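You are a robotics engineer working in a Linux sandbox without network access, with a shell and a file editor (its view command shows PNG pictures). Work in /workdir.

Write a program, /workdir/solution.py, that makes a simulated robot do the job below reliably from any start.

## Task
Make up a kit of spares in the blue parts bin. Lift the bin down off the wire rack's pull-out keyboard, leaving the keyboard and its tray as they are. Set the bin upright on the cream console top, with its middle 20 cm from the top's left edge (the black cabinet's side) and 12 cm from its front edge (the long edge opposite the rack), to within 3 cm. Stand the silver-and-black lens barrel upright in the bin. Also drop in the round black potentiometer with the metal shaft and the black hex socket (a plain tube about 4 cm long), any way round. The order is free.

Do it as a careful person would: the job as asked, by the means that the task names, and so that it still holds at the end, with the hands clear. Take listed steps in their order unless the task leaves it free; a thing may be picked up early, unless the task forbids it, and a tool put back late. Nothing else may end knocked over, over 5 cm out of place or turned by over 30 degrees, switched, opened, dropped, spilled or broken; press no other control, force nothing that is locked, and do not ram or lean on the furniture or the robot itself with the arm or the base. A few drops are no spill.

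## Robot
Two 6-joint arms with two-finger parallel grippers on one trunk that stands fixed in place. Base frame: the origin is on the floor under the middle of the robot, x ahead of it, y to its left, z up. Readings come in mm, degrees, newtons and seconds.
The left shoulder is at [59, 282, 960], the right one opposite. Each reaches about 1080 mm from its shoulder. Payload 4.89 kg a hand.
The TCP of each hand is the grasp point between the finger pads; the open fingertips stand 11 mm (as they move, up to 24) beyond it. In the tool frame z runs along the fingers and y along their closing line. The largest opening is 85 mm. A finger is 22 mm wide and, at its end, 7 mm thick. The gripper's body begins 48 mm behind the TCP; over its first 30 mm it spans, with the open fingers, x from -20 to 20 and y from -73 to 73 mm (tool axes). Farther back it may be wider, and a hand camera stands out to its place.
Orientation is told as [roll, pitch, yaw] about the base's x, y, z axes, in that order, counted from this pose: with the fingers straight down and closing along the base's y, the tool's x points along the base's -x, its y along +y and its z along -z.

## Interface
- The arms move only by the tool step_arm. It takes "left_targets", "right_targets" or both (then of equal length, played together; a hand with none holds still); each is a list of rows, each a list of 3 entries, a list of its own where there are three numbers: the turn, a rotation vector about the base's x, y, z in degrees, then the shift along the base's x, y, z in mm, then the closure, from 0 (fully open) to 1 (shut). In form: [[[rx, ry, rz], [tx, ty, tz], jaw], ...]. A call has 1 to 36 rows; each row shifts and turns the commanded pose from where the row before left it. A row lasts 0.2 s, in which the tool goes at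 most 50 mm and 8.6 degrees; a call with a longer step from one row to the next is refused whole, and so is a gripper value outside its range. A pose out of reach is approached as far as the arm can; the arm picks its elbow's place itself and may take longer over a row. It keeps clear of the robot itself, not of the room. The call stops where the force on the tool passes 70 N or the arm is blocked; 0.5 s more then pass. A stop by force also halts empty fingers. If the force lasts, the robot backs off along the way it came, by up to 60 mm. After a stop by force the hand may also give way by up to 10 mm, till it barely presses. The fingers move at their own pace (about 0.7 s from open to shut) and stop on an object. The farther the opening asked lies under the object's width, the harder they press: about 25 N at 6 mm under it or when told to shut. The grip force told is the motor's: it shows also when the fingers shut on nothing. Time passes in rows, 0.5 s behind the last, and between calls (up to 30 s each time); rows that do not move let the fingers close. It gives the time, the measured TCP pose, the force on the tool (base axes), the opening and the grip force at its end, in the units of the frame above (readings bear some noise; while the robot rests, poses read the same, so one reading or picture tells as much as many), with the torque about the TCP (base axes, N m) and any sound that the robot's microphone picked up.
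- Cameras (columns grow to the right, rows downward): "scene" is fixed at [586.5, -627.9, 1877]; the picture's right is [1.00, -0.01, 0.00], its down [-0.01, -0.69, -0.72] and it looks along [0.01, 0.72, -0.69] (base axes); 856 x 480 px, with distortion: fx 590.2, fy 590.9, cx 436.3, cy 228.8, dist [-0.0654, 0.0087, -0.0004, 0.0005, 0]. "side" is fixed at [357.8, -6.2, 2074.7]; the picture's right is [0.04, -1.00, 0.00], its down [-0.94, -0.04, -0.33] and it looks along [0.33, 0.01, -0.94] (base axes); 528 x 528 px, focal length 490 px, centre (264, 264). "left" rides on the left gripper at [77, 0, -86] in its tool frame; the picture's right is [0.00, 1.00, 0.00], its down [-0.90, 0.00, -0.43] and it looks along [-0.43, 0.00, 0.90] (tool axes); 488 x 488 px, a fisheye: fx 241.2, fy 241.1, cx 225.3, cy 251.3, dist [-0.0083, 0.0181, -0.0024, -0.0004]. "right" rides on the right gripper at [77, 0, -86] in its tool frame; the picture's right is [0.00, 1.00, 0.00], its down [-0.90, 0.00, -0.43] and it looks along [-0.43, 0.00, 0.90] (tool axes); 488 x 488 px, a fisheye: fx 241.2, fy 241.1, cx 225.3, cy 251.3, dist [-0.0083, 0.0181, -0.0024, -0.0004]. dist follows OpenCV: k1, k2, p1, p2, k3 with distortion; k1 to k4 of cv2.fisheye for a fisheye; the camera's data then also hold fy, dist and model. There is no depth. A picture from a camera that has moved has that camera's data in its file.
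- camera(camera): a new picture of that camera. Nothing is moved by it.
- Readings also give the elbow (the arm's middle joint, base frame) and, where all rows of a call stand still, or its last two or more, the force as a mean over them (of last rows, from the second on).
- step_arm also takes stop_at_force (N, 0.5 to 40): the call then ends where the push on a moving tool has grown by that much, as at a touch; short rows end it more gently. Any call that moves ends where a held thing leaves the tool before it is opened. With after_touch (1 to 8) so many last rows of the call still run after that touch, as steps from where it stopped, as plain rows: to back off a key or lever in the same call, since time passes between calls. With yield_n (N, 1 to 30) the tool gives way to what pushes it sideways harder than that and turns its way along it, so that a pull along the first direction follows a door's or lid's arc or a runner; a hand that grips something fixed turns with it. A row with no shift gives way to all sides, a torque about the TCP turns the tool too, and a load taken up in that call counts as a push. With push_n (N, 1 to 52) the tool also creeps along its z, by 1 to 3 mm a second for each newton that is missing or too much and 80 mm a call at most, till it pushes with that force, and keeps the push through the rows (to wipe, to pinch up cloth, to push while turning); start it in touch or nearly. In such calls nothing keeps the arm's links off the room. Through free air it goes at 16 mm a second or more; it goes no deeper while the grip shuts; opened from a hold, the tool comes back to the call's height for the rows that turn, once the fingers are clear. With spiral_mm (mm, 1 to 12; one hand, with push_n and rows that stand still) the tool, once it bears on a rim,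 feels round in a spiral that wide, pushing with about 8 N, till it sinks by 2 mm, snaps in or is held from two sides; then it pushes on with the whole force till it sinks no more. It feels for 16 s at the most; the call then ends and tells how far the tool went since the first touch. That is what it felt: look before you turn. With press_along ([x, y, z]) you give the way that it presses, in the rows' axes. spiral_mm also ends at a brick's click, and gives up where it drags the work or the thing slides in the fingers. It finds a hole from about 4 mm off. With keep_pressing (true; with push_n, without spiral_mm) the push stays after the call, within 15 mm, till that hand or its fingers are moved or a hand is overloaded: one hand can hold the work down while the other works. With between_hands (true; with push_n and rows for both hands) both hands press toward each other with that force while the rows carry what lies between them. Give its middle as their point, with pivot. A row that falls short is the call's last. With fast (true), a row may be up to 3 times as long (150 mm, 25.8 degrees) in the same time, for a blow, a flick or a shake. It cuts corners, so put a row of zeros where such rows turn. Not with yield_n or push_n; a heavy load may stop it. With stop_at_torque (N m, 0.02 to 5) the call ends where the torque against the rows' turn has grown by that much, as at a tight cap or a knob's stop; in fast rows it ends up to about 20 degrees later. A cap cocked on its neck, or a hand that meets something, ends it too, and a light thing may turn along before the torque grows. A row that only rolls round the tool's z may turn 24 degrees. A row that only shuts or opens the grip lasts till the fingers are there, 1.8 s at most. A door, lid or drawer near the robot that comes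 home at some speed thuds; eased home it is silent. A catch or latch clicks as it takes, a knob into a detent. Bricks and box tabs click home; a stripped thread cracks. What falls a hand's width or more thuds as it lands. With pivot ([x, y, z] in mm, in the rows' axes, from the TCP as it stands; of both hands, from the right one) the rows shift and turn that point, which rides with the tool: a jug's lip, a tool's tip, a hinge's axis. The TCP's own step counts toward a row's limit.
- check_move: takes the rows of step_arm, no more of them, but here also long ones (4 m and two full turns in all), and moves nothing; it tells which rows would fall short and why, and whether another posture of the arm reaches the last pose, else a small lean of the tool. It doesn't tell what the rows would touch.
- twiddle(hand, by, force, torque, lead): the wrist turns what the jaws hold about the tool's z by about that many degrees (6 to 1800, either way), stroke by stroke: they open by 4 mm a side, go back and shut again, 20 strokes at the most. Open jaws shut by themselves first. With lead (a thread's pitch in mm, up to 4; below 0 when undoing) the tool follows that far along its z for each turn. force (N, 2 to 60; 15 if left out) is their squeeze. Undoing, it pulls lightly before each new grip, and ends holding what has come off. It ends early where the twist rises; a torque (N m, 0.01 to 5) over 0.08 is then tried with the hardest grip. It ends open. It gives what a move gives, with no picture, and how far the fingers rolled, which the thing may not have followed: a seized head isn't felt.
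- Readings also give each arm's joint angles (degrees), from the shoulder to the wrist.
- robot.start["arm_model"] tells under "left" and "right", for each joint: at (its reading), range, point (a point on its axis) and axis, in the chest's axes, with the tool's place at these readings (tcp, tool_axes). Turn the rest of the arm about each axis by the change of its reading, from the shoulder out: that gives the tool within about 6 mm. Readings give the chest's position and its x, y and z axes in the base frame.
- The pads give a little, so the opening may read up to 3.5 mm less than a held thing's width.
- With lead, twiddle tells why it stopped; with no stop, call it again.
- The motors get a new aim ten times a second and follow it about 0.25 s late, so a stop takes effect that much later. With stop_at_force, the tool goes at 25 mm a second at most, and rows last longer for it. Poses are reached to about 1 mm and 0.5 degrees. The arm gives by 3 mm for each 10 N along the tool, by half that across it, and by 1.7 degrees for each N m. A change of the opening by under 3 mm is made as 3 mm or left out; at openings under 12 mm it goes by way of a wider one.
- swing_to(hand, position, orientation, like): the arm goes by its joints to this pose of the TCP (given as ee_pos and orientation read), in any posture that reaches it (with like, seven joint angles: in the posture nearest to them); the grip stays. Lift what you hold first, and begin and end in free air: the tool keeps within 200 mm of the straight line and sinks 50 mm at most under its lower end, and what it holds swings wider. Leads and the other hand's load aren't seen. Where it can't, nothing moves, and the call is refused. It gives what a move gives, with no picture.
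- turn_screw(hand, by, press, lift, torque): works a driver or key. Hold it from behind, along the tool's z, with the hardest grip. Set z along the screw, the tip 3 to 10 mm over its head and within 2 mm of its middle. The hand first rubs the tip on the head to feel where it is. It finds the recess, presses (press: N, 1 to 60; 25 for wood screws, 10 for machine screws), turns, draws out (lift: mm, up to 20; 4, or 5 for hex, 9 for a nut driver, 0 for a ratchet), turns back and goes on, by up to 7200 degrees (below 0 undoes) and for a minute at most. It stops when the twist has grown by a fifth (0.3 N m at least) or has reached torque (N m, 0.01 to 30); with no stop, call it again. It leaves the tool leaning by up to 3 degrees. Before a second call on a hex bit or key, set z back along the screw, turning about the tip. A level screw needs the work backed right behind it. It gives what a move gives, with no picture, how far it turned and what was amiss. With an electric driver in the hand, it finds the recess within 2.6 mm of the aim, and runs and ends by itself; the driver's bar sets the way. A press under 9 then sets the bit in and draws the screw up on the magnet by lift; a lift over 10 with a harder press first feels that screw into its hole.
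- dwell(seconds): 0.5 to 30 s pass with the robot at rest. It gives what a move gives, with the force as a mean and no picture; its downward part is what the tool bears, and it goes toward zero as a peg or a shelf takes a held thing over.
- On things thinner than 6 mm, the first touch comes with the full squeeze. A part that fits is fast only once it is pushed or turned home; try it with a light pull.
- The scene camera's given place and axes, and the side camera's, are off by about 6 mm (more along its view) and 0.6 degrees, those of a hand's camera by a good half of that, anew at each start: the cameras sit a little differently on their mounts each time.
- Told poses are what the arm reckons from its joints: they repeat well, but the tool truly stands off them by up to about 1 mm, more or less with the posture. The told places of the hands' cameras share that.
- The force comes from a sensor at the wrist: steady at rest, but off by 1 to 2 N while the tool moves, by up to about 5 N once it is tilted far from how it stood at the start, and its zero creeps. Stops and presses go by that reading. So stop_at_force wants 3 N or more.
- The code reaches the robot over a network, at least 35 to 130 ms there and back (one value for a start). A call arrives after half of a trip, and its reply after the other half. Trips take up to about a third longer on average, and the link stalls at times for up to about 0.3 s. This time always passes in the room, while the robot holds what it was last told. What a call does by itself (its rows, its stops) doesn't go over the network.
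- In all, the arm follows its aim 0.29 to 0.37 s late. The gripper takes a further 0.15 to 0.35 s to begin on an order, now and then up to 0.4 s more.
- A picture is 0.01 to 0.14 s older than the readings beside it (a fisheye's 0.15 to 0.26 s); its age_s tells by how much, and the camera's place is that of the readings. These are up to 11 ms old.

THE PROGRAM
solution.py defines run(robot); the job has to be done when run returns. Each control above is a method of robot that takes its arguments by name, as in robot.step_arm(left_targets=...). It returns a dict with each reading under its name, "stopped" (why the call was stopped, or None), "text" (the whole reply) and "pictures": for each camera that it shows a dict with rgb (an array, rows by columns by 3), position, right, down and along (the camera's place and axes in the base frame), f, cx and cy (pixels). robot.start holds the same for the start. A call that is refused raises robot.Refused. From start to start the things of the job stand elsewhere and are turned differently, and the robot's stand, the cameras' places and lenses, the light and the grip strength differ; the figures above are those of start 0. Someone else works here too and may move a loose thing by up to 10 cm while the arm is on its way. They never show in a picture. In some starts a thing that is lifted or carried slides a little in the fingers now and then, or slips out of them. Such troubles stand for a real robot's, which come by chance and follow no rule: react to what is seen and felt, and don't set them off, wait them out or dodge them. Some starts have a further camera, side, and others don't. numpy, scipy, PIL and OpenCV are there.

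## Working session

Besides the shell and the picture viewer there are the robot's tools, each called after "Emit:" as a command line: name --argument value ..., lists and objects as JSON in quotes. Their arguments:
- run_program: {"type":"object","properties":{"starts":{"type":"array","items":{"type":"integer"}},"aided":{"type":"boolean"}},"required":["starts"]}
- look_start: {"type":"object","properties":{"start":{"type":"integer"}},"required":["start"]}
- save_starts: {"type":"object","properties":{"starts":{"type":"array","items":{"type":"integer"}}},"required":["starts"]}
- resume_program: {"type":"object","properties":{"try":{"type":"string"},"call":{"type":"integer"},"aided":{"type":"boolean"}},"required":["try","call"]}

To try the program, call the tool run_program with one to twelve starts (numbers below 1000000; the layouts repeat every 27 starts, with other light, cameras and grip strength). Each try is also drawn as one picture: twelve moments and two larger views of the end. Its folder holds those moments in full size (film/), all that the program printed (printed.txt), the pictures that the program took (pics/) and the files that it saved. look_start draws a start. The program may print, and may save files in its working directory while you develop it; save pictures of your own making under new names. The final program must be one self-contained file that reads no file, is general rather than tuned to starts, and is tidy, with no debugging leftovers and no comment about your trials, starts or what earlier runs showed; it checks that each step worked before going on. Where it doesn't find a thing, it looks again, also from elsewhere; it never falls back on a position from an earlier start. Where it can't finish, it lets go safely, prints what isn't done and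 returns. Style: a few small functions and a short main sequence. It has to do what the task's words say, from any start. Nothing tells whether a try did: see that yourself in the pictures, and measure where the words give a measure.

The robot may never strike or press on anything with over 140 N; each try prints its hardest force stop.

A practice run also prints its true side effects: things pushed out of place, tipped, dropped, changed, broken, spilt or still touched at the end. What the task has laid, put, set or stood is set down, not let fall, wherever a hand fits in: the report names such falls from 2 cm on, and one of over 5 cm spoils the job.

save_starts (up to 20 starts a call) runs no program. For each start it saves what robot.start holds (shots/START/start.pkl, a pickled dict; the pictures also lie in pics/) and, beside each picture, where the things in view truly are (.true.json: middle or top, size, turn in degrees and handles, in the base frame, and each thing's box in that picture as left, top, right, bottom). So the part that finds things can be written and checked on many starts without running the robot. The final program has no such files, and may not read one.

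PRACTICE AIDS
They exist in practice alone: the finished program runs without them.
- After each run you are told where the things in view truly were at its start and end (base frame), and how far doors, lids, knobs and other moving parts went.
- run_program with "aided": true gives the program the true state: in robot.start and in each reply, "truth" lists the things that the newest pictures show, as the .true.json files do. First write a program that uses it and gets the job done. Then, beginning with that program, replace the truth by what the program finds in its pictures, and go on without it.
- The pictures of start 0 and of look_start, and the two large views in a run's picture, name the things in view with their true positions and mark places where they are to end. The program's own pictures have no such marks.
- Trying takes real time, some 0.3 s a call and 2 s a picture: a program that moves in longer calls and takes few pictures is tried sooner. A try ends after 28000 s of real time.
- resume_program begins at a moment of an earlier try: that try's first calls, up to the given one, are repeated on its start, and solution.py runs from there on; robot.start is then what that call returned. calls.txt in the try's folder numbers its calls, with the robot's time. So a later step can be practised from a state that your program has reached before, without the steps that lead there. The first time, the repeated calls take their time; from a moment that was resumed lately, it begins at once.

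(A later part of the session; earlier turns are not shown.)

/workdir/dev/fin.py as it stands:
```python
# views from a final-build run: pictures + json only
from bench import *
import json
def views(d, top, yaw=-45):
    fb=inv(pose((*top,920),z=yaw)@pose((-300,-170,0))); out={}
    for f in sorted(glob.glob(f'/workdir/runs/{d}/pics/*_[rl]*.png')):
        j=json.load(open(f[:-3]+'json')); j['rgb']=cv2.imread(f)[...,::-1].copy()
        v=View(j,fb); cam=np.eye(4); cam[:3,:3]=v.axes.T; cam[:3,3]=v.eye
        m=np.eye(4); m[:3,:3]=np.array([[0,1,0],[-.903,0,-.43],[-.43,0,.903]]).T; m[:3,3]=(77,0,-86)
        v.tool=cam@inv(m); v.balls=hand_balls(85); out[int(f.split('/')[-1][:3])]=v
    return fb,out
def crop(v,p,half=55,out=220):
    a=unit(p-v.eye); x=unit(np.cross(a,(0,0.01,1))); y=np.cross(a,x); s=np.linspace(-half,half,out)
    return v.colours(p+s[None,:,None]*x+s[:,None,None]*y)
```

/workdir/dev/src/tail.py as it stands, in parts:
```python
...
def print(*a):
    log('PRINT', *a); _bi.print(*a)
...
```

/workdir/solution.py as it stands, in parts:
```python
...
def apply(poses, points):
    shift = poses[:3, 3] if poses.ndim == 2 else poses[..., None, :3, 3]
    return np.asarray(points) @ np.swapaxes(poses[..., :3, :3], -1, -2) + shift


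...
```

Emit:
run_program --starts '[104,105,106,107,108,109,110,111,112,113,114,115]'

```text
start 104: the program ran to its end; ended at 308 s after 143 calls; force stops 0; side effects: none; picture: runs/024_start104/film.png
truly, at the start (base frame, mm): parts bin top [790.0, 83.0, 1240.0], turned -45.0 degrees; console top top [580.0, 14.0, 920.0], turned -45.0 degrees; focus lens middle [620.0, 124.0, 943.0], turned 106.0 degrees; ten turn potentiometer middle [844.0, -108.0, 931.0], turned -70.0 degrees; hex socket middle [794.0, -109.0, 927.0], turned 80.0 degrees; tape measure middle [712.0, -151.0, 958.0], turned -45.0 degrees; record sheet middle [707.0, -167.0, 920.0], its own corners [[598.0, -165.0, 920.0], [697.0, -275.0, 920.0], [816.0, -168.0, 920.0], [717.0, -58.0, 921.0]], 100% lying open; gauge bar middle [797.0, -270.0, 922.0], turned -125.0 degrees; keyboard tray middle [789.0, 54.0, 1195.0], slid to 200.0 (shut 0.0, open 200.0); tray keyboard space key middle [740.0, 95.0, 1229.0], slid to -0.0 (shut 0.0, open 3.0); micro fuse middle [649.0, 14.0, 927.0], turned -107.0 degrees; steel straightedge middle [835.0, -279.0, 923.0], turned -125.0 degrees
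truly, at the end (base frame, mm): parts bin top [475.0, 50.0, 924.0], turned -45.0 degrees; console top top [580.0, 14.0, 920.0], turned -45.0 degrees; focus lens middle [447.0, 74.0, 947.0], turned 126.0 degrees; ten turn potentiometer middle [452.0, 28.0, 936.0], turned 11.0 degrees; hex socket middle [523.0, 44.0, 931.0], turned 41.0 degrees; right cabinet door middle [484.0, 730.0, 1331.0], turned to 0.0 degrees (shut 0.0, open 96.0); cabinet handle middle [340.0, 822.0, 1266.0], turned to -0.0 degrees (shut 0.0, open 80.0); monitor menu button middle [772.0, 337.0, 1372.0], slid to -0.0 (shut 0.0, open 2.0); tray keyboard escape key middle [718.0, 261.0, 1237.0], slid to -0.0 (shut 0.0, open 3.0); monitor minus button middle [789.0, 320.0, 1372.0], slid to -0.0 (shut 0.0, open 2.0)
truly, parts that move: keyboard tray slides from 0 (shut) to 200 (open) mm: 200 at the start, 200 to 200 on the way, 200 at the end; tray keyboard space key slides from 0 (shut) to 3 (open) mm: -0 at the start, -0 to -0 on the way, -0 at the end; fuse case lid turns from 0 (shut) to 160 (open) degrees: -0 at the start, -0 to -0 on the way, -0 at the end; tray keyboard escape key slides from 0 (shut) to 3 (open) mm: -0 at the start, -0 to -0 on the way, -0 at the end; tip box lid turns from 0 (shut) to 150 (open) degrees: -0 at the start, -0 to -0 on the way, -0 at the end; right cabinet door turns from 0 (shut) to 96 (open) degrees: 0 at the start, 0 to 0 on the way, 0 at the end; cabinet handle turns from 0 (shut) to 80 (open) degrees: -0 at the start, -0 to -0 on the way, -0 at the end; monitor menu button slides from 0 (shut) to 2 (open) mm: -0 at the start, -0 to -0 on the way, -0 at the end
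The kit is made up.

start 105: the program ran to its end; ended at 312 s after 146 calls; force stops 0; side effects: none; picture: runs/024_start105/film.png
truly, at the start (base frame, mm): parts bin top [825.0, 118.0, 1240.0], turned -45.0 degrees; console top top [615.0, 49.0, 920.0], turned -45.0 degrees; focus lens middle [552.0, -62.0, 943.0], turned -121.0 degrees; ten turn potentiometer middle [879.0, -73.0, 931.0], turned -70.0 degrees; hex socket middle [829.0, -74.0, 927.0], turned 80.0 degrees; tray keyboard escape key middle [753.0, 296.0, 1237.0], slid to -0.0 (shut 0.0, open 3.0); tray keyboard space key middle [775.0, 130.0, 1229.0], slid to -0.0 (shut 0.0, open 3.0); monitor menu button middle [807.0, 373.0, 1372.0], slid to -0.0 (shut 0.0, open 2.0); monitor minus button middle [825.0, 355.0, 1372.0], slid to -0.0 (shut 0.0, open 2.0); monitor plus button middle [842.0, 338.0, 1372.0], slid to -0.0 (shut 0.0, open 2.0); keyboard tray middle [824.0, 89.0, 1195.0], slid to 200.0 (shut 0.0, open 200.0); monitor size button middle [860.0, 320.0, 1372.0], slid to -0.0 (shut 0.0, open 2.0); tray keyboard middle [855.0, 111.0, 1217.0], turned -45.0 degrees; steel tweezers middle [751.0, 289.0, 923.0], turned -45.0 degrees; tweezer leg middle [751.0, 296.0, 923.0], turned to -0.0 degrees (shut 0.0, open 4.0); monitor okay button middle [879.0, 301.0, 1372.0], slid to -0.0 (shut 0.0, open 2.0)
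truly, at the end (base frame, mm): parts bin top [509.0, 88.0, 924.0], turned -45.0 degrees; console top top [615.0, 49.0, 920.0], turned -45.0 degrees; focus lens middle [480.0, 115.0, 947.0], turned -122.0 degrees; ten turn potentiometer middle [509.0, 89.0, 936.0], turned -128.0 degrees; hex socket middle [557.0, 82.0, 931.0], turned 40.0 degrees; right cabinet door middle [520.0, 765.0, 1331.0], turned to 0.0 degrees (shut 0.0, open 96.0); cabinet handle middle [375.0, 858.0, 1266.0], turned to -0.0 degrees (shut 0.0, open 80.0); tray keyboard escape key middle [753.0, 296.0, 1237.0], slid to -0.0 (shut 0.0, open 3.0); monitor menu button middle [807.0, 373.0, 1372.0], slid to -0.0 (shut 0.0, open 2.0)
truly, parts that move: tray keyboard escape key slides from 0 (shut) to 3 (open) mm: -0 at the start, -0 to -0 on the way, -0 at the end; tray keyboard space key slides from 0 (shut) to 3 (open) mm: -0 at the start, -0 to -0 on the way, -0 at the end; monitor menu button slides from 0 (shut) to 2 (open) mm: -0 at the start, -0 to -0 on the way, -0 at the end; monitor minus button slides from 0 (shut) to 2 (open) mm: -0 at the start, -0 to -0 on the way, -0 at the end; monitor plus button slides from 0 (shut) to 2 (open) mm: -0 at the start, -0 to -0 on the way, -0 at the end; keyboard tray slides from 0 (shut) to 200 (open) mm: 200 at the start, 200 to 200 on the way, 200 at the end; monitor size button slides from 0 (shut) to 2 (open) mm: -0 at the start, -0 to -0 on the way, -0 at the end; tweezer leg turns from 0 (shut) to 4 (open) degrees: -0 at the start, -0 to -0 on the way, -0 at the end
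The kit is made up.

start 106: the program ran to its end; ended at 341 s after 145 calls; force stops 0; side effects: none; picture: runs/024_start106/film.png
truly, at the start (base frame, mm): parts bin top [860.0, 153.0, 1240.0], turned -45.0 degrees; console top top [651.0, 85.0, 920.0], turned -45.0 degrees; focus lens middle [641.0, -82.0, 943.0], turned 107.0 degrees; ten turn potentiometer middle [914.0, -37.0, 931.0], turned -70.0 degrees; hex socket middle [864.0, -38.0, 927.0], turned 80.0 degrees; tape measure middle [782.0, -80.0, 958.0], turned -45.0 degrees; record sheet middle [778.0, -96.0, 920.0], its own corners [[669.0, -95.0, 920.0], [768.0, -205.0, 920.0], [887.0, -98.0, 920.0], [788.0, 12.0, 921.0]], 100% lying open
truly, at the end (base frame, mm): parts bin top [544.0, 119.0, 924.0], turned -45.0 degrees; console top top [651.0, 85.0, 920.0], turned -45.0 degrees; focus lens middle [514.0, 150.0, 947.0], turned 148.0 degrees; ten turn potentiometer middle [559.0, 107.0, 936.0], turned -129.0 degrees; hex socket middle [607.0, 95.0, 931.0], turned -15.0 degrees; right cabinet door middle [555.0, 800.0, 1331.0], turned to 0.0 degrees (shut 0.0, open 96.0); cabinet handle middle [410.0, 893.0, 1266.0], turned to -0.0 degrees (shut 0.0, open 80.0)
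truly, parts that move: tray keyboard space key slides from 0 (shut) to 3 (open) mm: -0 at the start, -0 to -0 on the way, -0 at the end; fuse case lid turns from 0 (shut) to 160 (open) degrees: -0 at the start, -0 to -0 on the way, -0 at the end; keyboard tray slides from 0 (shut) to 200 (open) mm: 200 at the start, 200 to 200 on the way, 200 at the end; tray keyboard escape key slides from 0 (shut) to 3 (open) mm: -0 at the start, -0 to -0 on the way, -0 at the end; tip box lid turns from 0 (shut) to 150 (open) degrees: -0 at the start, -0 to -0 on the way, -0 at the end; right cabinet door turns from 0 (shut) to 96 (open) degrees: 0 at the start, 0 to 0 on the way, 0 at the end; cabinet handle turns from 0 (shut) to 80 (open) degrees: -0 at the start, -0 to -0 on the way, -0 at the end; tweezer leg turns from 0 (shut) to 4 (open) degrees: -0 at the start, -0 to -0 on the way, -0 at the end
The kit is made up.

start 107: the program ran to its end; ended at 329 s after 146 calls; force stops 0; side effects: none; picture: runs/024_start107/film.png
truly, at the start (base frame, mm): parts bin top [825.0, 189.0, 1240.0], turned -45.0 degrees; console top top [615.0, 120.0, 920.0], turned -45.0 degrees; focus lens middle [556.0, 5.0, 943.0], turned -74.0 degrees; ten turn potentiometer middle [879.0, -2.0, 931.0], turned -70.0 degrees; hex socket middle [829.0, -3.0, 927.0], turned 80.0 degrees; tape measure middle [747.0, -45.0, 958.0], turned -45.0 degrees; record sheet middle [742.0, -61.0, 920.0], its own corners [[634.0, -59.0, 920.0], [733.0, -169.0, 920.0], [851.0, -62.0, 920.0], [752.0, 48.0, 921.0]], 100% lying open
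truly, at the end (base frame, mm): parts bin top [510.0, 156.0, 924.0], turned -45.0 degrees; console top top [615.0, 120.0, 920.0], turned -45.0 degrees; focus lens middle [481.0, 184.0, 947.0], turned -95.0 degrees; ten turn potentiometer middle [513.0, 102.0, 936.0], turned 118.0 degrees; hex socket middle [555.0, 152.0, 931.0], turned 42.0 degrees; right cabinet door middle [520.0, 836.0, 1331.0], turned to 0.0 degrees (shut 0.0, open 96.0); tray keyboard escape key middle [753.0, 367.0, 1237.0], slid to -0.0 (shut 0.0, open 3.0)
truly, parts that move: tray keyboard space key slides from 0 (shut) to 3 (open) mm: -0 at the start, -0 to -0 on the way, -0 at the end; fuse case lid turns from 0 (shut) to 160 (open) degrees: -0 at the start, -0 to -0 on the way, -0 at the end; keyboard tray slides from 0 (shut) to 200 (open) mm: 200 at the start, 200 to 200 on the way, 200 at the end; tray keyboard escape key slides from 0 (shut) to 3 (open) mm: -0 at the start, -0 to -0 on the way, -0 at the end; tip box lid turns from 0 (shut) to 150 (open) degrees: -0 at the start, -0 to -0 on the way, -0 at the end; right cabinet door turns from 0 (shut) to 96 (open) degrees: 0 at the start, 0 to 0 on the way, 0 at the end; tweezer leg turns from 0 (shut) to 4 (open) degrees: -0 at the start, -0 to -0 on the way, -0 at the end; probe needle case lid turns from 0 (shut) to 160 (open) degrees: -0 at the start, -0 to -0 on the way, -0 at the end
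The kit is made up.

start 108: the program ran to its end; ended at 341 s after 150 calls; force stops 0; side effects: none; picture: runs/024_start108/film.png
truly, at the start (base frame, mm): parts bin top [859.0, 82.0, 1240.0], turned -45.0 degrees; console top top [651.0, 14.0, 920.0], turned -45.0 degrees; focus lens middle [639.0, -46.0, 943.0], turned -58.0 degrees; ten turn potentiometer middle [914.0, -108.0, 931.0], turned -70.0 degrees; hex socket middle [864.0, -109.0, 927.0], turned 80.0 degrees
truly, at the end (base frame, mm): parts bin top [547.0, 49.0, 924.0], turned -45.0 degrees; console top top [651.0, 14.0, 920.0], turned -45.0 degrees; focus lens middle [519.0, 77.0, 947.0], turned 81.0 degrees; ten turn potentiometer middle [523.0, 29.0, 936.0], turned 11.0 degrees; hex socket middle [598.0, 45.0, 931.0], turned 41.0 degrees; right cabinet door middle [555.0, 730.0, 1331.0], turned to 0.0 degrees (shut 0.0, open 96.0); cabinet handle middle [410.0, 822.0, 1266.0], turned to -0.0 degrees (shut 0.0, open 80.0)
truly, parts that move: tray keyboard space key slides from 0 (shut) to 3 (open) mm: -0 at the start, -0 to -0 on the way, -0 at the end; fuse case lid turns from 0 (shut) to 160 (open) degrees: -0 at the start, -0 to -0 on the way, -0 at the end; keyboard tray slides from 0 (shut) to 200 (open) mm: 200 at the start, 200 to 200 on the way, 200 at the end; tip box lid turns from 0 (shut) to 150 (open) degrees: -0 at the start, -0 to -0 on the way, -0 at the end; tray keyboard escape key slides from 0 (shut) to 3 (open) mm: -0 at the start, -0 to -0 on the way, -0 at the end; right cabinet door turns from 0 (shut) to 96 (open) degrees: 0 at the start, 0 to 0 on the way, 0 at the end; cabinet handle turns from 0 (shut) to 80 (open) degrees: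 -0 at the start, -0 to -0 on the way, -0 at the end; tweezer leg turns from 0 (shut) to 4 (open) degrees: -0 at the start, -0 to -0 on the way, -0 at the end
The kit is made up.

start 109: the program ran to its end; ended at 406 s after 195 calls; force stops 0; side effects: none; picture: runs/024_start109/film.png
truly, at the start (base frame, mm): parts bin top [825.0, 118.0, 1240.0], turned -45.0 degrees; console top top [615.0, 49.0, 920.0], turned -45.0 degrees; focus lens middle [579.0, 168.0, 943.0], turned 132.0 degrees; ten turn potentiometer middle [879.0, -73.0, 931.0], turned -70.0 degrees; hex socket middle [829.0, -74.0, 927.0], turned 80.0 degrees; tray keyboard escape key middle [753.0, 296.0, 1237.0], slid to -0.0 (shut 0.0, open 3.0); tray keyboard space key middle [775.0, 130.0, 1229.0], slid to -0.0 (shut 0.0, open 3.0); monitor menu button middle [807.0, 373.0, 1372.0], slid to -0.0 (shut 0.0, open 2.0); monitor minus button middle [825.0, 355.0, 1372.0], slid to -0.0 (shut 0.0, open 2.0); monitor plus button middle [842.0, 338.0, 1372.0], slid to -0.0 (shut 0.0, open 2.0); keyboard tray middle [824.0, 89.0, 1195.0], slid to 200.0 (shut 0.0, open 200.0); monitor size button middle [860.0, 320.0, 1372.0], slid to -0.0 (shut 0.0, open 2.0); tray keyboard middle [855.0, 111.0, 1217.0], turned -45.0 degrees; steel tweezers middle [751.0, 289.0, 923.0], turned -45.0 degrees; tweezer leg middle [751.0, 296.0, 923.0], turned to -0.0 degrees (shut 0.0, open 4.0); monitor okay button middle [879.0, 301.0, 1372.0], slid to -0.0 (shut 0.0, open 2.0)
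truly, at the end (base frame, mm): parts bin top [510.0, 86.0, 924.0], turned -45.0 degrees; console top top [615.0, 49.0, 920.0], turned -45.0 degrees; focus lens middle [480.0, 111.0, 947.0], turned 170.0 degrees; ten turn potentiometer middle [516.0, 28.0, 936.0], turned 119.0 degrees; hex socket middle [558.0, 82.0, 931.0], turned 41.0 degrees; right cabinet door middle [520.0, 765.0, 1331.0], turned to 0.0 degrees (shut 0.0, open 96.0); cabinet handle middle [375.0, 858.0, 1266.0], turned to -0.0 degrees (shut 0.0, open 80.0); tray keyboard escape key middle [753.0, 296.0, 1237.0], slid to -0.0 (shut 0.0, open 3.0); monitor menu button middle [807.0, 373.0, 1372.0], slid to -0.0 (shut 0.0, open 2.0)
truly, parts that move: tray keyboard escape key slides from 0 (shut) to 3 (open) mm: -0 at the start, -0 to -0 on the way, -0 at the end; tray keyboard space key slides from 0 (shut) to 3 (open) mm: -0 at the start, -0 to -0 on the way, -0 at the end; monitor menu button slides from 0 (shut) to 2 (open) mm: -0 at the start, -0 to -0 on the way, -0 at the end; monitor minus button slides from 0 (shut) to 2 (open) mm: -0 at the start, -0 to -0 on the way, -0 at the end; monitor plus button slides from 0 (shut) to 2 (open) mm: -0 at the start, -0 to -0 on the way, -0 at the end; keyboard tray slides from 0 (shut) to 200 (open) mm: 200 at the start, 200 to 200 on the way, 200 at the end; monitor size button slides from 0 (shut) to 2 (open) mm: -0 at the start, -0 to -0 on the way, -0 at the end; tweezer leg turns from 0 (shut) to 4 (open) degrees: -0 at the start, -0 to -0 on the way, -0 at the end
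Looking again: the lens was missed.
Looking again: the right arm stopped short: stopped in row 3 (right hand): the held thing left the tool; the commanded pose is now the measured one.
The kit is made up.

start 110: the program ran to its end; ended at 326 s after 154 calls; force stops 0; side effects: none; picture: runs/024_start110/film.png
truly, at the start (base frame, mm): parts bin top [790.0, 83.0, 1240.0], turned -45.0 degrees; console top top [580.0, 14.0, 920.0], turned -45.0 degrees; focus lens middle [593.0, -117.0, 943.0], turned -178.0 degrees; ten turn potentiometer middle [844.0, -108.0, 931.0], turned -70.0 degrees; hex socket middle [794.0, -109.0, 927.0], turned 80.0 degrees; tape measure middle [712.0, -151.0, 958.0], turned -45.0 degrees; record sheet middle [707.0, -167.0, 920.0], its own corners [[598.0, -165.0, 920.0], [697.0, -275.0, 920.0], [816.0, -168.0, 920.0], [717.0, -58.0, 921.0]], 100% lying open; gauge bar middle [797.0, -270.0, 922.0], turned -125.0 degrees; keyboard tray middle [789.0, 54.0, 1195.0], slid to 200.0 (shut 0.0, open 200.0); tray keyboard space key middle [740.0, 95.0, 1229.0], slid to -0.0 (shut 0.0, open 3.0); micro fuse middle [649.0, 14.0, 927.0], turned -107.0 degrees; steel straightedge middle [835.0, -279.0, 923.0], turned -125.0 degrees
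truly, at the end (base frame, mm): parts bin top [476.0, 49.0, 924.0], turned -45.0 degrees; console top top [580.0, 14.0, 920.0], turned -45.0 degrees; focus lens middle [447.0, 75.0, 947.0], turned -98.0 degrees; ten turn potentiometer middle [477.0, 44.0, 936.0], turned -140.0 degrees; hex socket middle [524.0, 42.0, 931.0], turned 41.0 degrees; right cabinet door middle [484.0, 730.0, 1331.0], turned to 0.0 degrees (shut 0.0, open 96.0); cabinet handle middle [340.0, 822.0, 1266.0], turned to -0.0 degrees (shut 0.0, open 80.0); monitor menu button middle [772.0, 337.0, 1372.0], slid to -0.0 (shut 0.0, open 2.0); tray keyboard escape key middle [718.0, 261.0, 1237.0], slid to -0.0 (shut 0.0, open 3.0); monitor minus button middle [789.0, 320.0, 1372.0], slid to -0.0 (shut 0.0, open 2.0)
truly, parts that move: keyboard tray slides from 0 (shut) to 200 (open) mm: 200 at the start, 200 to 200 on the way, 200 at the end; tray keyboard space key slides from 0 (shut) to 3 (open) mm: -0 at the start, -0 to 0.1 on the way, -0 at the end; fuse case lid turns from 0 (shut) to 160 (open) degrees: -0 at the start, -0 to -0 on the way, -0 at the end; tip box lid turns from 0 (shut) to 150 (open) degrees: -0 at the start, -0 to -0 on the way, -0 at the end; tray keyboard escape key slides from 0 (shut) to 3 (open) mm: -0 at the start, -0 to -0 on the way, -0 at the end; right cabinet door turns from 0 (shut) to 96 (open) degrees: 0 at the start, 0 to 0 on the way, 0 at the end; cabinet handle turns from 0 (shut) to 80 (open) degrees: -0 at the start, -0 to -0 on the way, -0 at the end; monitor menu button slides from 0 (shut) to 2 (open) mm: -0 at the start, -0 to -0 on the way, -0 at the end
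The kit is made up.

start 111: the program ran to its end; ended at 371 s after 170 calls; force stops 0; side effects: none; picture: runs/024_start111/film.png
truly, at the start (base frame, mm): parts bin top [790.0, 83.0, 1240.0], turned -45.0 degrees; console top top [580.0, 14.0, 920.0], turned -45.0 degrees; focus lens middle [613.0, 141.0, 943.0], turned -78.0 degrees; ten turn potentiometer middle [844.0, -108.0, 931.0], turned -70.0 degrees; hex socket middle [794.0, -109.0, 927.0], turned 80.0 degrees; tape measure middle [712.0, -151.0, 958.0], turned -45.0 degrees; record sheet middle [707.0, -167.0, 920.0], its own corners [[598.0, -165.0, 920.0], [697.0, -275.0, 920.0], [816.0, -168.0, 920.0], [717.0, -58.0, 921.0]], 100% lying open; gauge bar middle [797.0, -270.0, 922.0], turned -125.0 degrees; keyboard tray middle [789.0, 54.0, 1195.0], slid to 200.0 (shut 0.0, open 200.0); tray keyboard space key middle [740.0, 95.0, 1229.0], slid to -0.0 (shut 0.0, open 3.0); micro fuse middle [649.0, 14.0, 927.0], turned -107.0 degrees; steel straightedge middle [835.0, -279.0, 923.0], turned -125.0 degrees
truly, at the end (base frame, mm): parts bin top [474.0, 54.0, 924.0], turned -45.0 degrees; console top top [580.0, 14.0, 920.0], turned -45.0 degrees; focus lens middle [443.0, 80.0, 947.0], turned -58.0 degrees; ten turn potentiometer middle [494.0, -14.0, 936.0], turned 104.0 degrees; hex socket middle [521.0, 50.0, 931.0], turned 41.0 degrees; right cabinet door middle [484.0, 730.0, 1331.0], turned to 0.0 degrees (shut 0.0, open 96.0); cabinet handle middle [340.0, 822.0, 1266.0], turned to -0.0 degrees (shut 0.0, open 80.0); monitor menu button middle [772.0, 337.0, 1372.0], slid to -0.0 (shut 0.0, open 2.0); tray keyboard escape key middle [718.0, 261.0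, 1237.0], slid to -0.0 (shut 0.0, open 3.0); monitor minus button middle [789.0, 320.0, 1372.0], slid to -0.0 (shut 0.0, open 2.0)
truly, parts that move: keyboard tray slides from 0 (shut) to 200 (open) mm: 200 at the start, 200 to 200 on the way, 200 at the end; tray keyboard space key slides from 0 (shut) to 3 (open) mm: -0 at the start, -0 to -0 on the way, -0 at the end; fuse case lid turns from 0 (shut) to 160 (open) degrees: -0 at the start, -0 to -0 on the way, -0 at the end; tip box lid turns from 0 (shut) to 150 (open) degrees: -0 at the start, -0 to -0 on the way, -0 at the end; tray keyboard escape key slides from 0 (shut) to 3 (open) mm: -0 at the start, -0 to -0 on the way, -0 at the end; right cabinet door turns from 0 (shut) to 96 (open) degrees: 0 at the start, 0 to 0 on the way, 0 at the end; cabinet handle turns from 0 (shut) to 80 (open) degrees: -0 at the start, -0 to -0 on the way, -0 at the end; monitor menu button slides from 0 (shut) to 2 (open) mm: -0 at the start, -0 to -0 on the way, -0 at the end
Looking again: the right arm stopped short: stopped in row 5 (right hand): the held thing left the tool; the commanded pose is now the measured one.
The kit is made up.

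start 112: the program ran to its end; ended at 365 s after 169 calls; force stops 0; side effects: none; picture: runs/024_start112/film.png
truly, at the start (base frame, mm): parts bin top [716.0, -500.0, 1240.0], turned -90.0 degrees; console top top [520.0, -400.0, 920.0], turned -90.0 degrees; focus lens middle [582.0, -331.0, 943.0], turned 136.0 degrees; ten turn potentiometer middle [620.0, -673.0, 931.0], turned -115.0 degrees; hex socket middle [584.0, -638.0, 927.0], turned 35.0 degrees
truly, at the end (base frame, mm): parts bin top [470.0, -298.0, 924.0], turned -89.0 degrees; console top top [520.0, -400.0, 920.0], turned -90.0 degrees; focus lens middle [468.0, -256.0, 947.0], turned 136.0 degrees; ten turn potentiometer middle [436.0, -338.0, 936.0], turned 74.0 degrees; hex socket middle [498.0, -358.0, 931.0], turned -59.0 degrees; tray keyboard space key middle [690.0, -456.0, 1229.0], slid to -0.0 (shut 0.0, open 3.0); keyboard tray middle [695.0, -520.0, 1195.0], slid to 200.0 (shut 0.0, open 200.0); tray keyboard enter key middle [728.0, -577.0, 1232.0], slid to -0.0 (shut 0.0, open 3.0); tray keyboard middle [733.0, -526.0, 1217.0], turned -90.0 degrees
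truly, parts that move: tray keyboard space key slides from 0 (shut) to 3 (open) mm: -0 at the start, -0 to -0 on the way, -0 at the end; keyboard tray slides from 0 (shut) to 200 (open) mm: 200 at the start, 200 to 200 on the way, 200 at the end; fuse case lid turns from 0 (shut) to 160 (open) degrees: -0 at the start, -0 to -0 on the way, -0 at the end; tray keyboard escape key slides from 0 (shut) to 3 (open) mm: -0 at the start, -0 to -0 on the way, -0 at the end; tip box lid turns from 0 (shut) to 150 (open) degrees: -0 at the start, -0 to -0 on the way, -0 at the end; tweezer leg turns from 0 (shut) to 4 (open) degrees: -0 at the start, -0 to -0 on the way, -0 at the end; tape hook slides from 0 (shut) to 280 (open) mm: 0 at the start, 0 to 0 on the way, 0 at the end; probe needle case lid turns from 0 (shut) to 160 (open) degrees: -0 at the start, -0 to -0 on the way, -0 at the end
Looking again: the lens is not where it was.
The kit is made up.

start 113: the program ran to its end; ended at 309 s after 146 calls; force stops 0; side effects: none; picture: runs/024_start113/film.png
truly, at the start (base frame, mm): parts bin top [790.0, 154.0, 1240.0], turned -45.0 degrees; console top top [580.0, 85.0, 920.0], turned -45.0 degrees; focus lens middle [586.0, 243.0, 943.0], turned 75.0 degrees; ten turn potentiometer middle [844.0, -37.0, 931.0], turned -70.0 degrees; hex socket middle [794.0, -38.0, 927.0], turned 80.0 degrees; tape measure middle [712.0, -80.0, 958.0], turned -45.0 degrees; record sheet middle [707.0, -96.0, 920.0], its own corners [[598.0, -95.0, 920.0], [697.0, -205.0, 920.0], [816.0, -98.0, 920.0], [717.0, 12.0, 921.0]], 100% lying open; gauge bar middle [797.0, -200.0, 922.0], turned -125.0 degrees
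truly, at the end (base frame, mm): parts bin top [473.0, 122.0, 924.0], turned -45.0 degrees; console top top [580.0, 85.0, 920.0], turned -45.0 degrees; focus lens middle [444.0, 151.0, 947.0], turned 55.0 degrees; ten turn potentiometer middle [479.0, 124.0, 936.0], turned -139.0 degrees; hex socket middle [522.0, 118.0, 931.0], turned 42.0 degrees; right cabinet door middle [484.0, 800.0, 1331.0], turned to 0.0 degrees (shut 0.0, open 96.0); tray keyboard escape key middle [718.0, 331.0, 1237.0], slid to -0.0 (shut 0.0, open 3.0); monitor menu button middle [772.0, 408.0, 1372.0], slid to -0.0 (shut 0.0, open 2.0); monitor minus button middle [789.0, 391.0, 1372.0], slid to -0.0 (shut 0.0, open 2.0); cabinet handle middle [340.0, 893.0, 1266.0], turned to -0.0 degrees (shut 0.0, open 80.0); monitor plus button middle [807.0, 373.0, 1372.0], slid to -0.0 (shut 0.0, open 2.0)
truly, parts that move: tray keyboard space key slides from 0 (shut) to 3 (open) mm: -0 at the start, -0 to -0 on the way, -0 at the end; fuse case lid turns from 0 (shut) to 160 (open) degrees: -0 at the start, -0 to -0 on the way, -0 at the end; keyboard tray slides from 0 (shut) to 200 (open) mm: 200 at the start, 200 to 200 on the way, 200 at the end; tray keyboard escape key slides from 0 (shut) to 3 (open) mm: -0 at the start, -0 to -0 on the way, -0 at the end; tip box lid turns from 0 (shut) to 150 (open) degrees: -0 at the start, -0 to -0 on the way, -0 at the end; right cabinet door turns from 0 (shut) to 96 (open) degrees: 0 at the start, 0 to 0 on the way, 0 at the end; monitor menu button slides from 0 (shut) to 2 (open) mm: -0 at the start, -0 to -0 on the way, -0 at the end; monitor minus button slides from 0 (shut) to 2 (open) mm: -0 at the start, -0 to -0 on the way, -0 at the end
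The kit is made up.

start 114: the program ran to its end; ended at 358 s after 152 calls; force stops 0; side effects: none; picture: runs/024_start114/film.png
truly, at the start (base frame, mm): parts bin top [789.0, 153.0, 1240.0], turned -45.0 degrees; console top top [580.0, 85.0, 920.0], turned -45.0 degrees; focus lens middle [545.0, 202.0, 943.0], turned -134.0 degrees; ten turn potentiometer middle [844.0, -37.0, 931.0], turned -70.0 degrees; hex socket middle [794.0, -38.0, 927.0], turned 80.0 degrees; tape measure middle [712.0, -80.0, 958.0], turned -45.0 degrees; record sheet middle [707.0, -96.0, 920.0], its own corners [[598.0, -95.0, 920.0], [697.0, -205.0, 920.0], [816.0, -98.0, 920.0], [717.0, 12.0, 921.0]], 100% lying open; gauge bar middle [797.0, -200.0, 922.0], turned -125.0 degrees
truly, at the end (base frame, mm): parts bin top [473.0, 123.0, 924.0], turned -45.0 degrees; console top top [580.0, 85.0, 920.0], turned -45.0 degrees; focus lens middle [432.0, 163.0, 947.0], turned -74.0 degrees; ten turn potentiometer middle [451.0, 103.0, 936.0], turned 110.0 degrees; hex socket middle [535.0, 100.0, 931.0], turned -16.0 degrees; right cabinet door middle [484.0, 800.0, 1331.0], turned to 0.0 degrees (shut 0.0, open 96.0); tray keyboard escape key middle [718.0, 331.0, 1237.0], slid to -0.0 (shut 0.0, open 3.0); monitor menu button middle [772.0, 408.0, 1372.0], slid to -0.0 (shut 0.0, open 2.0); monitor minus button middle [789.0, 391.0, 1372.0], slid to -0.0 (shut 0.0, open 2.0); cabinet handle middle [340.0, 893.0, 1266.0], turned to -0.0 degrees (shut 0.0, open 80.0); monitor plus button middle [807.0, 373.0, 1372.0], slid to -0.0 (shut 0.0, open 2.0)
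truly, parts that move: fuse case lid turns from 0 (shut) to 160 (open) degrees: -0 at the start, -0 to -0 on the way, -0 at the end; tray keyboard space key slides from 0 (shut) to 3 (open) mm: -0 at the start, -0 to -0 on the way, -0 at the end; keyboard tray slides from 0 (shut) to 200 (open) mm: 200 at the start, 200 to 200 on the way, 200 at the end; tip box lid turns from 0 (shut) to 150 (open) degrees: -0 at the start, -0 to -0 on the way, -0 at the end; tray keyboard escape key slides from 0 (shut) to 3 (open) mm: -0 at the start, -0 to -0 on the way, -0 at the end; right cabinet door turns from 0 (shut) to 96 (open) degrees: 0 at the start, 0 to 0 on the way, 0 at the end; monitor menu button slides from 0 (shut) to 2 (open) mm: -0 at the start, -0 to -0 on the way, -0 at the end; monitor minus button slides from 0 (shut) to 2 (open) mm: -0 at the start, -0 to -0 on the way, -0 at the end
The kit is made up.

start 115: the program ran to its end; ended at 307 s after 148 calls; force stops 0; side effects: none; picture: runs/024_start115/film.png
truly, at the start (base frame, mm): parts bin top [825.0, 118.0, 1240.0], turned -45.0 degrees; console top top [615.0, 49.0, 920.0], turned -45.0 degrees; focus lens middle [598.0, -68.0, 943.0], turned 82.0 degrees; ten turn potentiometer middle [879.0, -73.0, 931.0], turned -70.0 degrees; hex socket middle [829.0, -74.0, 927.0], turned 80.0 degrees; tape measure middle [747.0, -116.0, 958.0], turned -45.0 degrees; record sheet middle [742.0, -132.0, 920.0], its own corners [[634.0, -130.0, 920.0], [733.0, -240.0, 920.0], [851.0, -133.0, 920.0], [752.0, -23.0, 921.0]], 100% lying open; gauge bar middle [833.0, -235.0, 922.0], turned -125.0 degrees
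truly, at the end (base frame, mm): parts bin top [511.0, 85.0, 924.0], turned -45.0 degrees; console top top [615.0, 49.0, 920.0], turned -45.0 degrees; focus lens middle [480.0, 111.0, 947.0], turned -178.0 degrees; ten turn potentiometer middle [511.0, 84.0, 936.0], turned -128.0 degrees; hex socket middle [556.0, 80.0, 931.0], turned 43.0 degrees; right cabinet door middle [520.0, 765.0, 1331.0], turned to 0.0 degrees (shut 0.0, open 96.0); cabinet handle middle [375.0, 858.0, 1266.0], turned to -0.0 degrees (shut 0.0, open 80.0); tray keyboard escape key middle [753.0, 296.0, 1237.0], slid to -0.0 (shut 0.0, open 3.0); monitor menu button middle [807.0, 373.0, 1372.0], slid to -0.0 (shut 0.0, open 2.0)
truly, parts that move: tray keyboard space key slides from 0 (shut) to 3 (open) mm: -0 at the start, -0 to -0 on the way, -0 at the end; fuse case lid turns from 0 (shut) to 160 (open) degrees: -0 at the start, -0 to -0 on the way, -0 at the end; keyboard tray slides from 0 (shut) to 200 (open) mm: 200 at the start, 200 to 200 on the way, 200 at the end; tip box lid turns from 0 (shut) to 150 (open) degrees: -0 at the start, -0 to -0 on the way, -0 at the end; tray keyboard escape key slides from 0 (shut) to 3 (open) mm: -0 at the start, -0 to -0 on the way, -0 at the end; right cabinet door turns from 0 (shut) to 96 (open) degrees: 0 at the start, 0 to 0 on the way, 0 at the end; cabinet handle turns from 0 (shut) to 80 (open) degrees: -0 at the start, -0 to -0 on the way, -0 at the end; monitor menu button slides from 0 (shut) to 2 (open) mm: -0 at the start, -0 to -0 on the way, -0 at the end
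The kit is made up.
```

```bash
cd /workdir; cmp solution.py runs/024_start115/solution.py && echo "solution.py is the tried file"; python3 - <<'E'
import numpy as np
# start: console top, yaw, bin, lens, pot, socket (true end places from the reports)
R={104:((580,14),-45,(475,50,924),(447,74,947),(452,28,936),(523,44,931)),
105:((615,49),-45,(509,88,924),(480,115,947),(509,89,936),(557,82,931)),
106:((651,85),-45,(544,119,924),(514,150,947),(559,107,936),(607,95,931)),
107:((615,120),-45,(510,156,924),(481,184,947),(513,102,936),(555,152,931)),
108:((651,14),-45,(547,49,924),(519,77,947),(523,29,936),(598,45,931)),
109:((615,49),-45,(510,86,924),(480,111,947),(516,28,936),(558,82,931)),
110:((580,14),-45,(476,49,924),(447,75,947),(477,44,936),(524,42,931)),
111:((580,14),-45,(474,54,924),(443,80,947),(494,-14,936),(521,50,931)),
112:((520,-400),-90,(470,-298,924),(468,-256,947),(436,-338,936),(498,-358,931)),
113:((580,85),-45,(473,122,924),(444,151,947),(479,124,936),(522,118,931)),
114:((580,85),-45,(473,123,924),(432,163,947),(451,103,936),(535,100,931)),
115:((615,49),-45,(511,85,924),(480,111,947),(511,84,936),(556,80,931))}
for n,(t,y,b,*p) in R.items():
    a=np.radians(y); M=np.array([[np.cos(a),np.sin(a)],[-np.sin(a),np.cos(a)]])
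    c=M@np.subtract(b[:2],t)+(300,170); rel=[M@np.subtract(q[:2],b[:2]) for q in p]
    print(n,'bin from left/front',c.round(),'off',round(np.hypot(*(c-(200,120))),1),'parts in bin',all(abs(r[0])<97 and abs(r[1])<72 for r in rel),'z',[q[2] for q in p])
E
for n in 109 111; do echo == $n; grep -n -i -E "left the tool|thud|sound" runs/024_start$n/calls.txt | cut -c1-220; done; head -5 runs/024_start109/calls.txt | cut -c1-200
```

```text
solution.py is the tried file
104 bin from left/front [200. 121.] off 1.2 parts in bin True z [947, 936, 931]
105 bin from left/front [197. 123.] off 3.6 parts in bin True z [947, 936, 931]
106 bin from left/front [200. 118.] off 1.6 parts in bin True z [947, 936, 931]
107 bin from left/front [200. 121.] off 1.2 parts in bin True z [947, 936, 931]
108 bin from left/front [202. 121.] off 2.1 parts in bin True z [947, 936, 931]
109 bin from left/front [200. 122.] off 2.0 parts in bin True z [947, 936, 931]
110 bin from left/front [202. 121.] off 2.1 parts in bin True z [947, 936, 931]
111 bin from left/front [197. 123.] off 4.6 parts in bin True z [947, 936, 931]
112 bin from left/front [198. 120.] off 2.0 parts in bin True z [947, 936, 931]
113 bin from left/front [198. 121.] off 1.9 parts in bin True z [947, 936, 931]
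114 bin from left/front [197. 121.] off 2.8 parts in bin True z [947, 936, 931]
115 bin from left/front [201. 122.] off 2.2 parts in bin True z [947, 936, 931]
== 109
== 111
1 0.2 s camera
2 0.3 s camera
3 0.4 s camera
4 5.0 s step_arm
5 7.1 s step_arm
```

View /workdir/runs/024_start109/film.png

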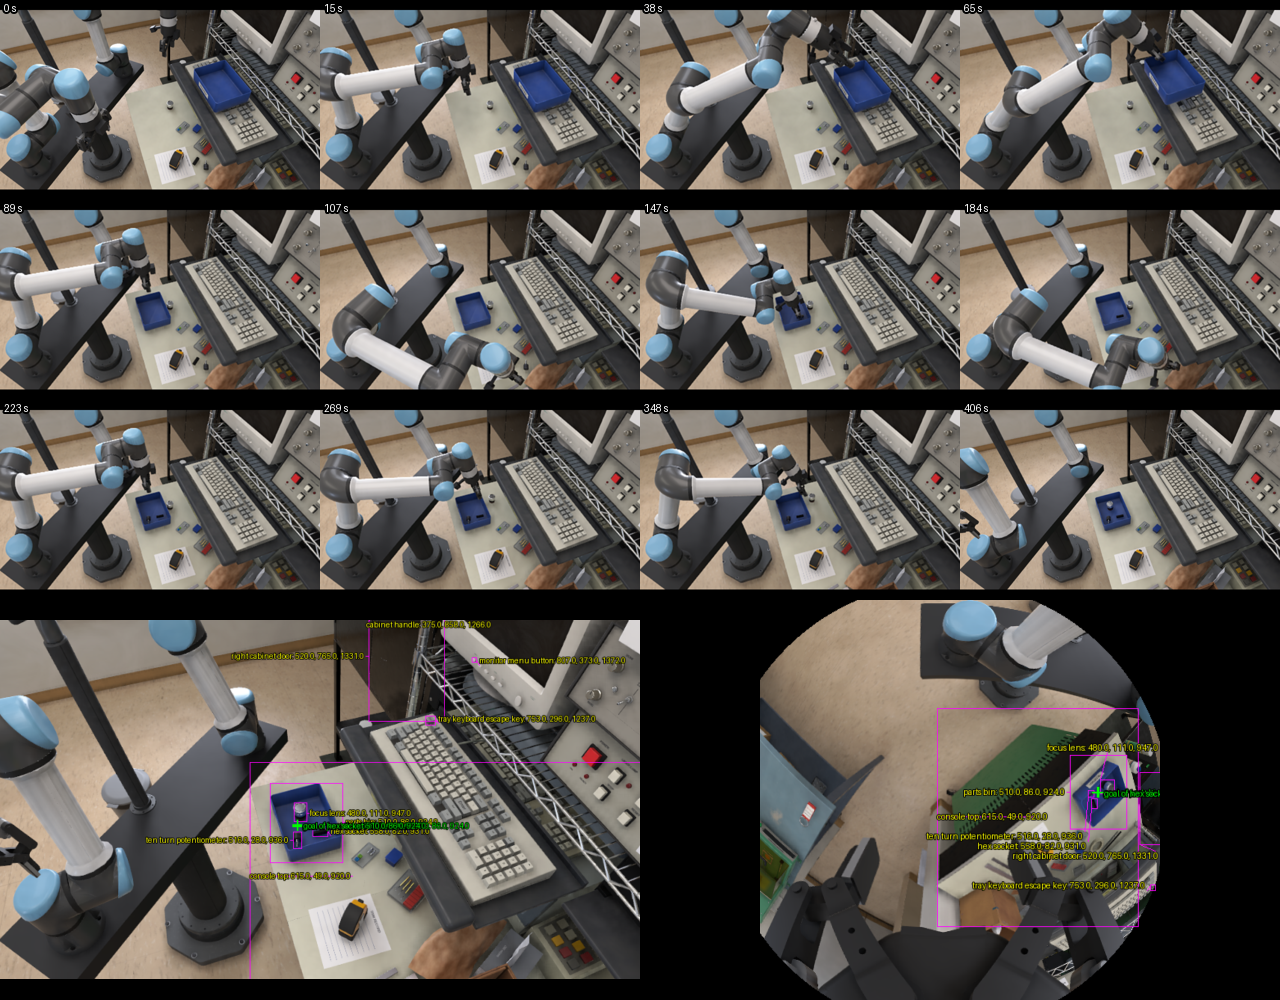

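View /workdir/runs/024_start111/film.png

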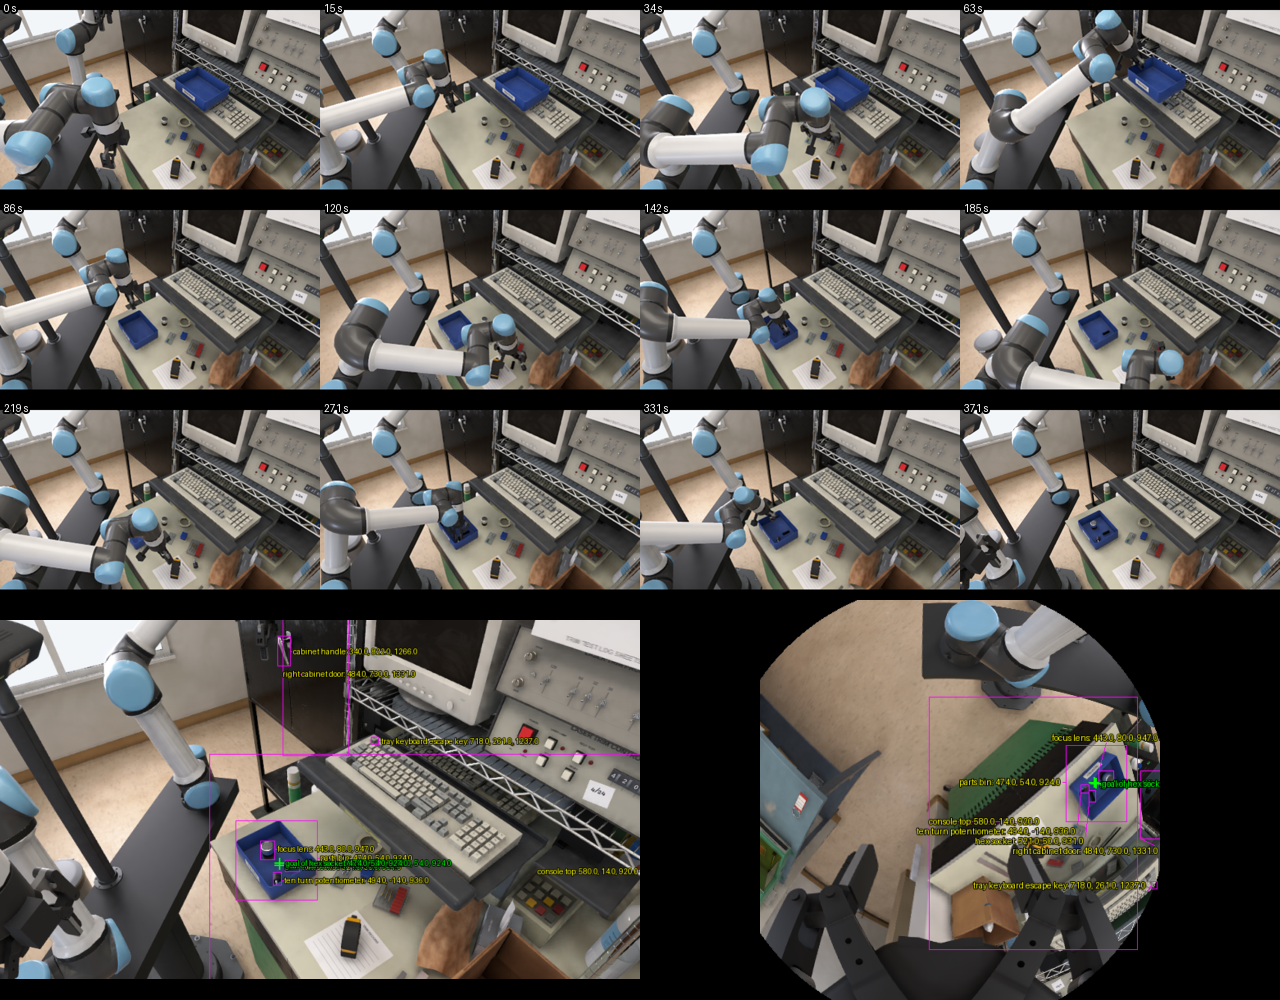

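```bash
cd /workdir; python3 -m py_compile solution.py && echo compiles; rm -rf __pycache__; wc -l solution.py; awk 'length>120' solution.py | wc -l; grep -n -E "open\(|pickle|truth|imwrite|imread|np\.load|start [0-9]|trial|debug|TODO|sleep" solution.py || echo "no file use, aids or leftovers"; grep -n "print(" solution.py
cd dev; python3 - <<'E'
from fin import *
# hand-camera stops in order: time and camera place in the console frame; low ones are the last looks before a grasp
for d,top in (('024_start109',(615,49)),('024_start111',(580,14))):
    fb,V=views(d,top); t={int(l.split()[0]):float(l.split()[1]) for l in open(f'/workdir/runs/{d}/calls.txt') if l.split()[0].isdigit()}
    print(d,[(round(t.get(k,-1)),apply(v.tool,(0,0,75)).round().astype(int).tolist()) for k,v in V.items() if apply(v.tool,(0,0,75))[2]<50])
E
```

```text
compiles
983 solution.py
0
no file use, aids or leftovers
969:            print(f'Looking again: {trouble}.')
977:        print('Nothing is done: the console top was not found.')
983:    print(f'Not seen in place: the {", the ".join(todo)}.' if todo else 'The kit is made up.')
024_start109 [(159, [540, 227, 29]), (236, [588, 255, 30]), (312, [193, 223, 41]), (361, [151, 247, 39]), (-1, [143, 248, 39])]
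024_start111 [(152, [536, 227, 29]), (220, [590, 254, 30]), (294, [553, 234, 27]), (-1, [233, 274, 40])]
```

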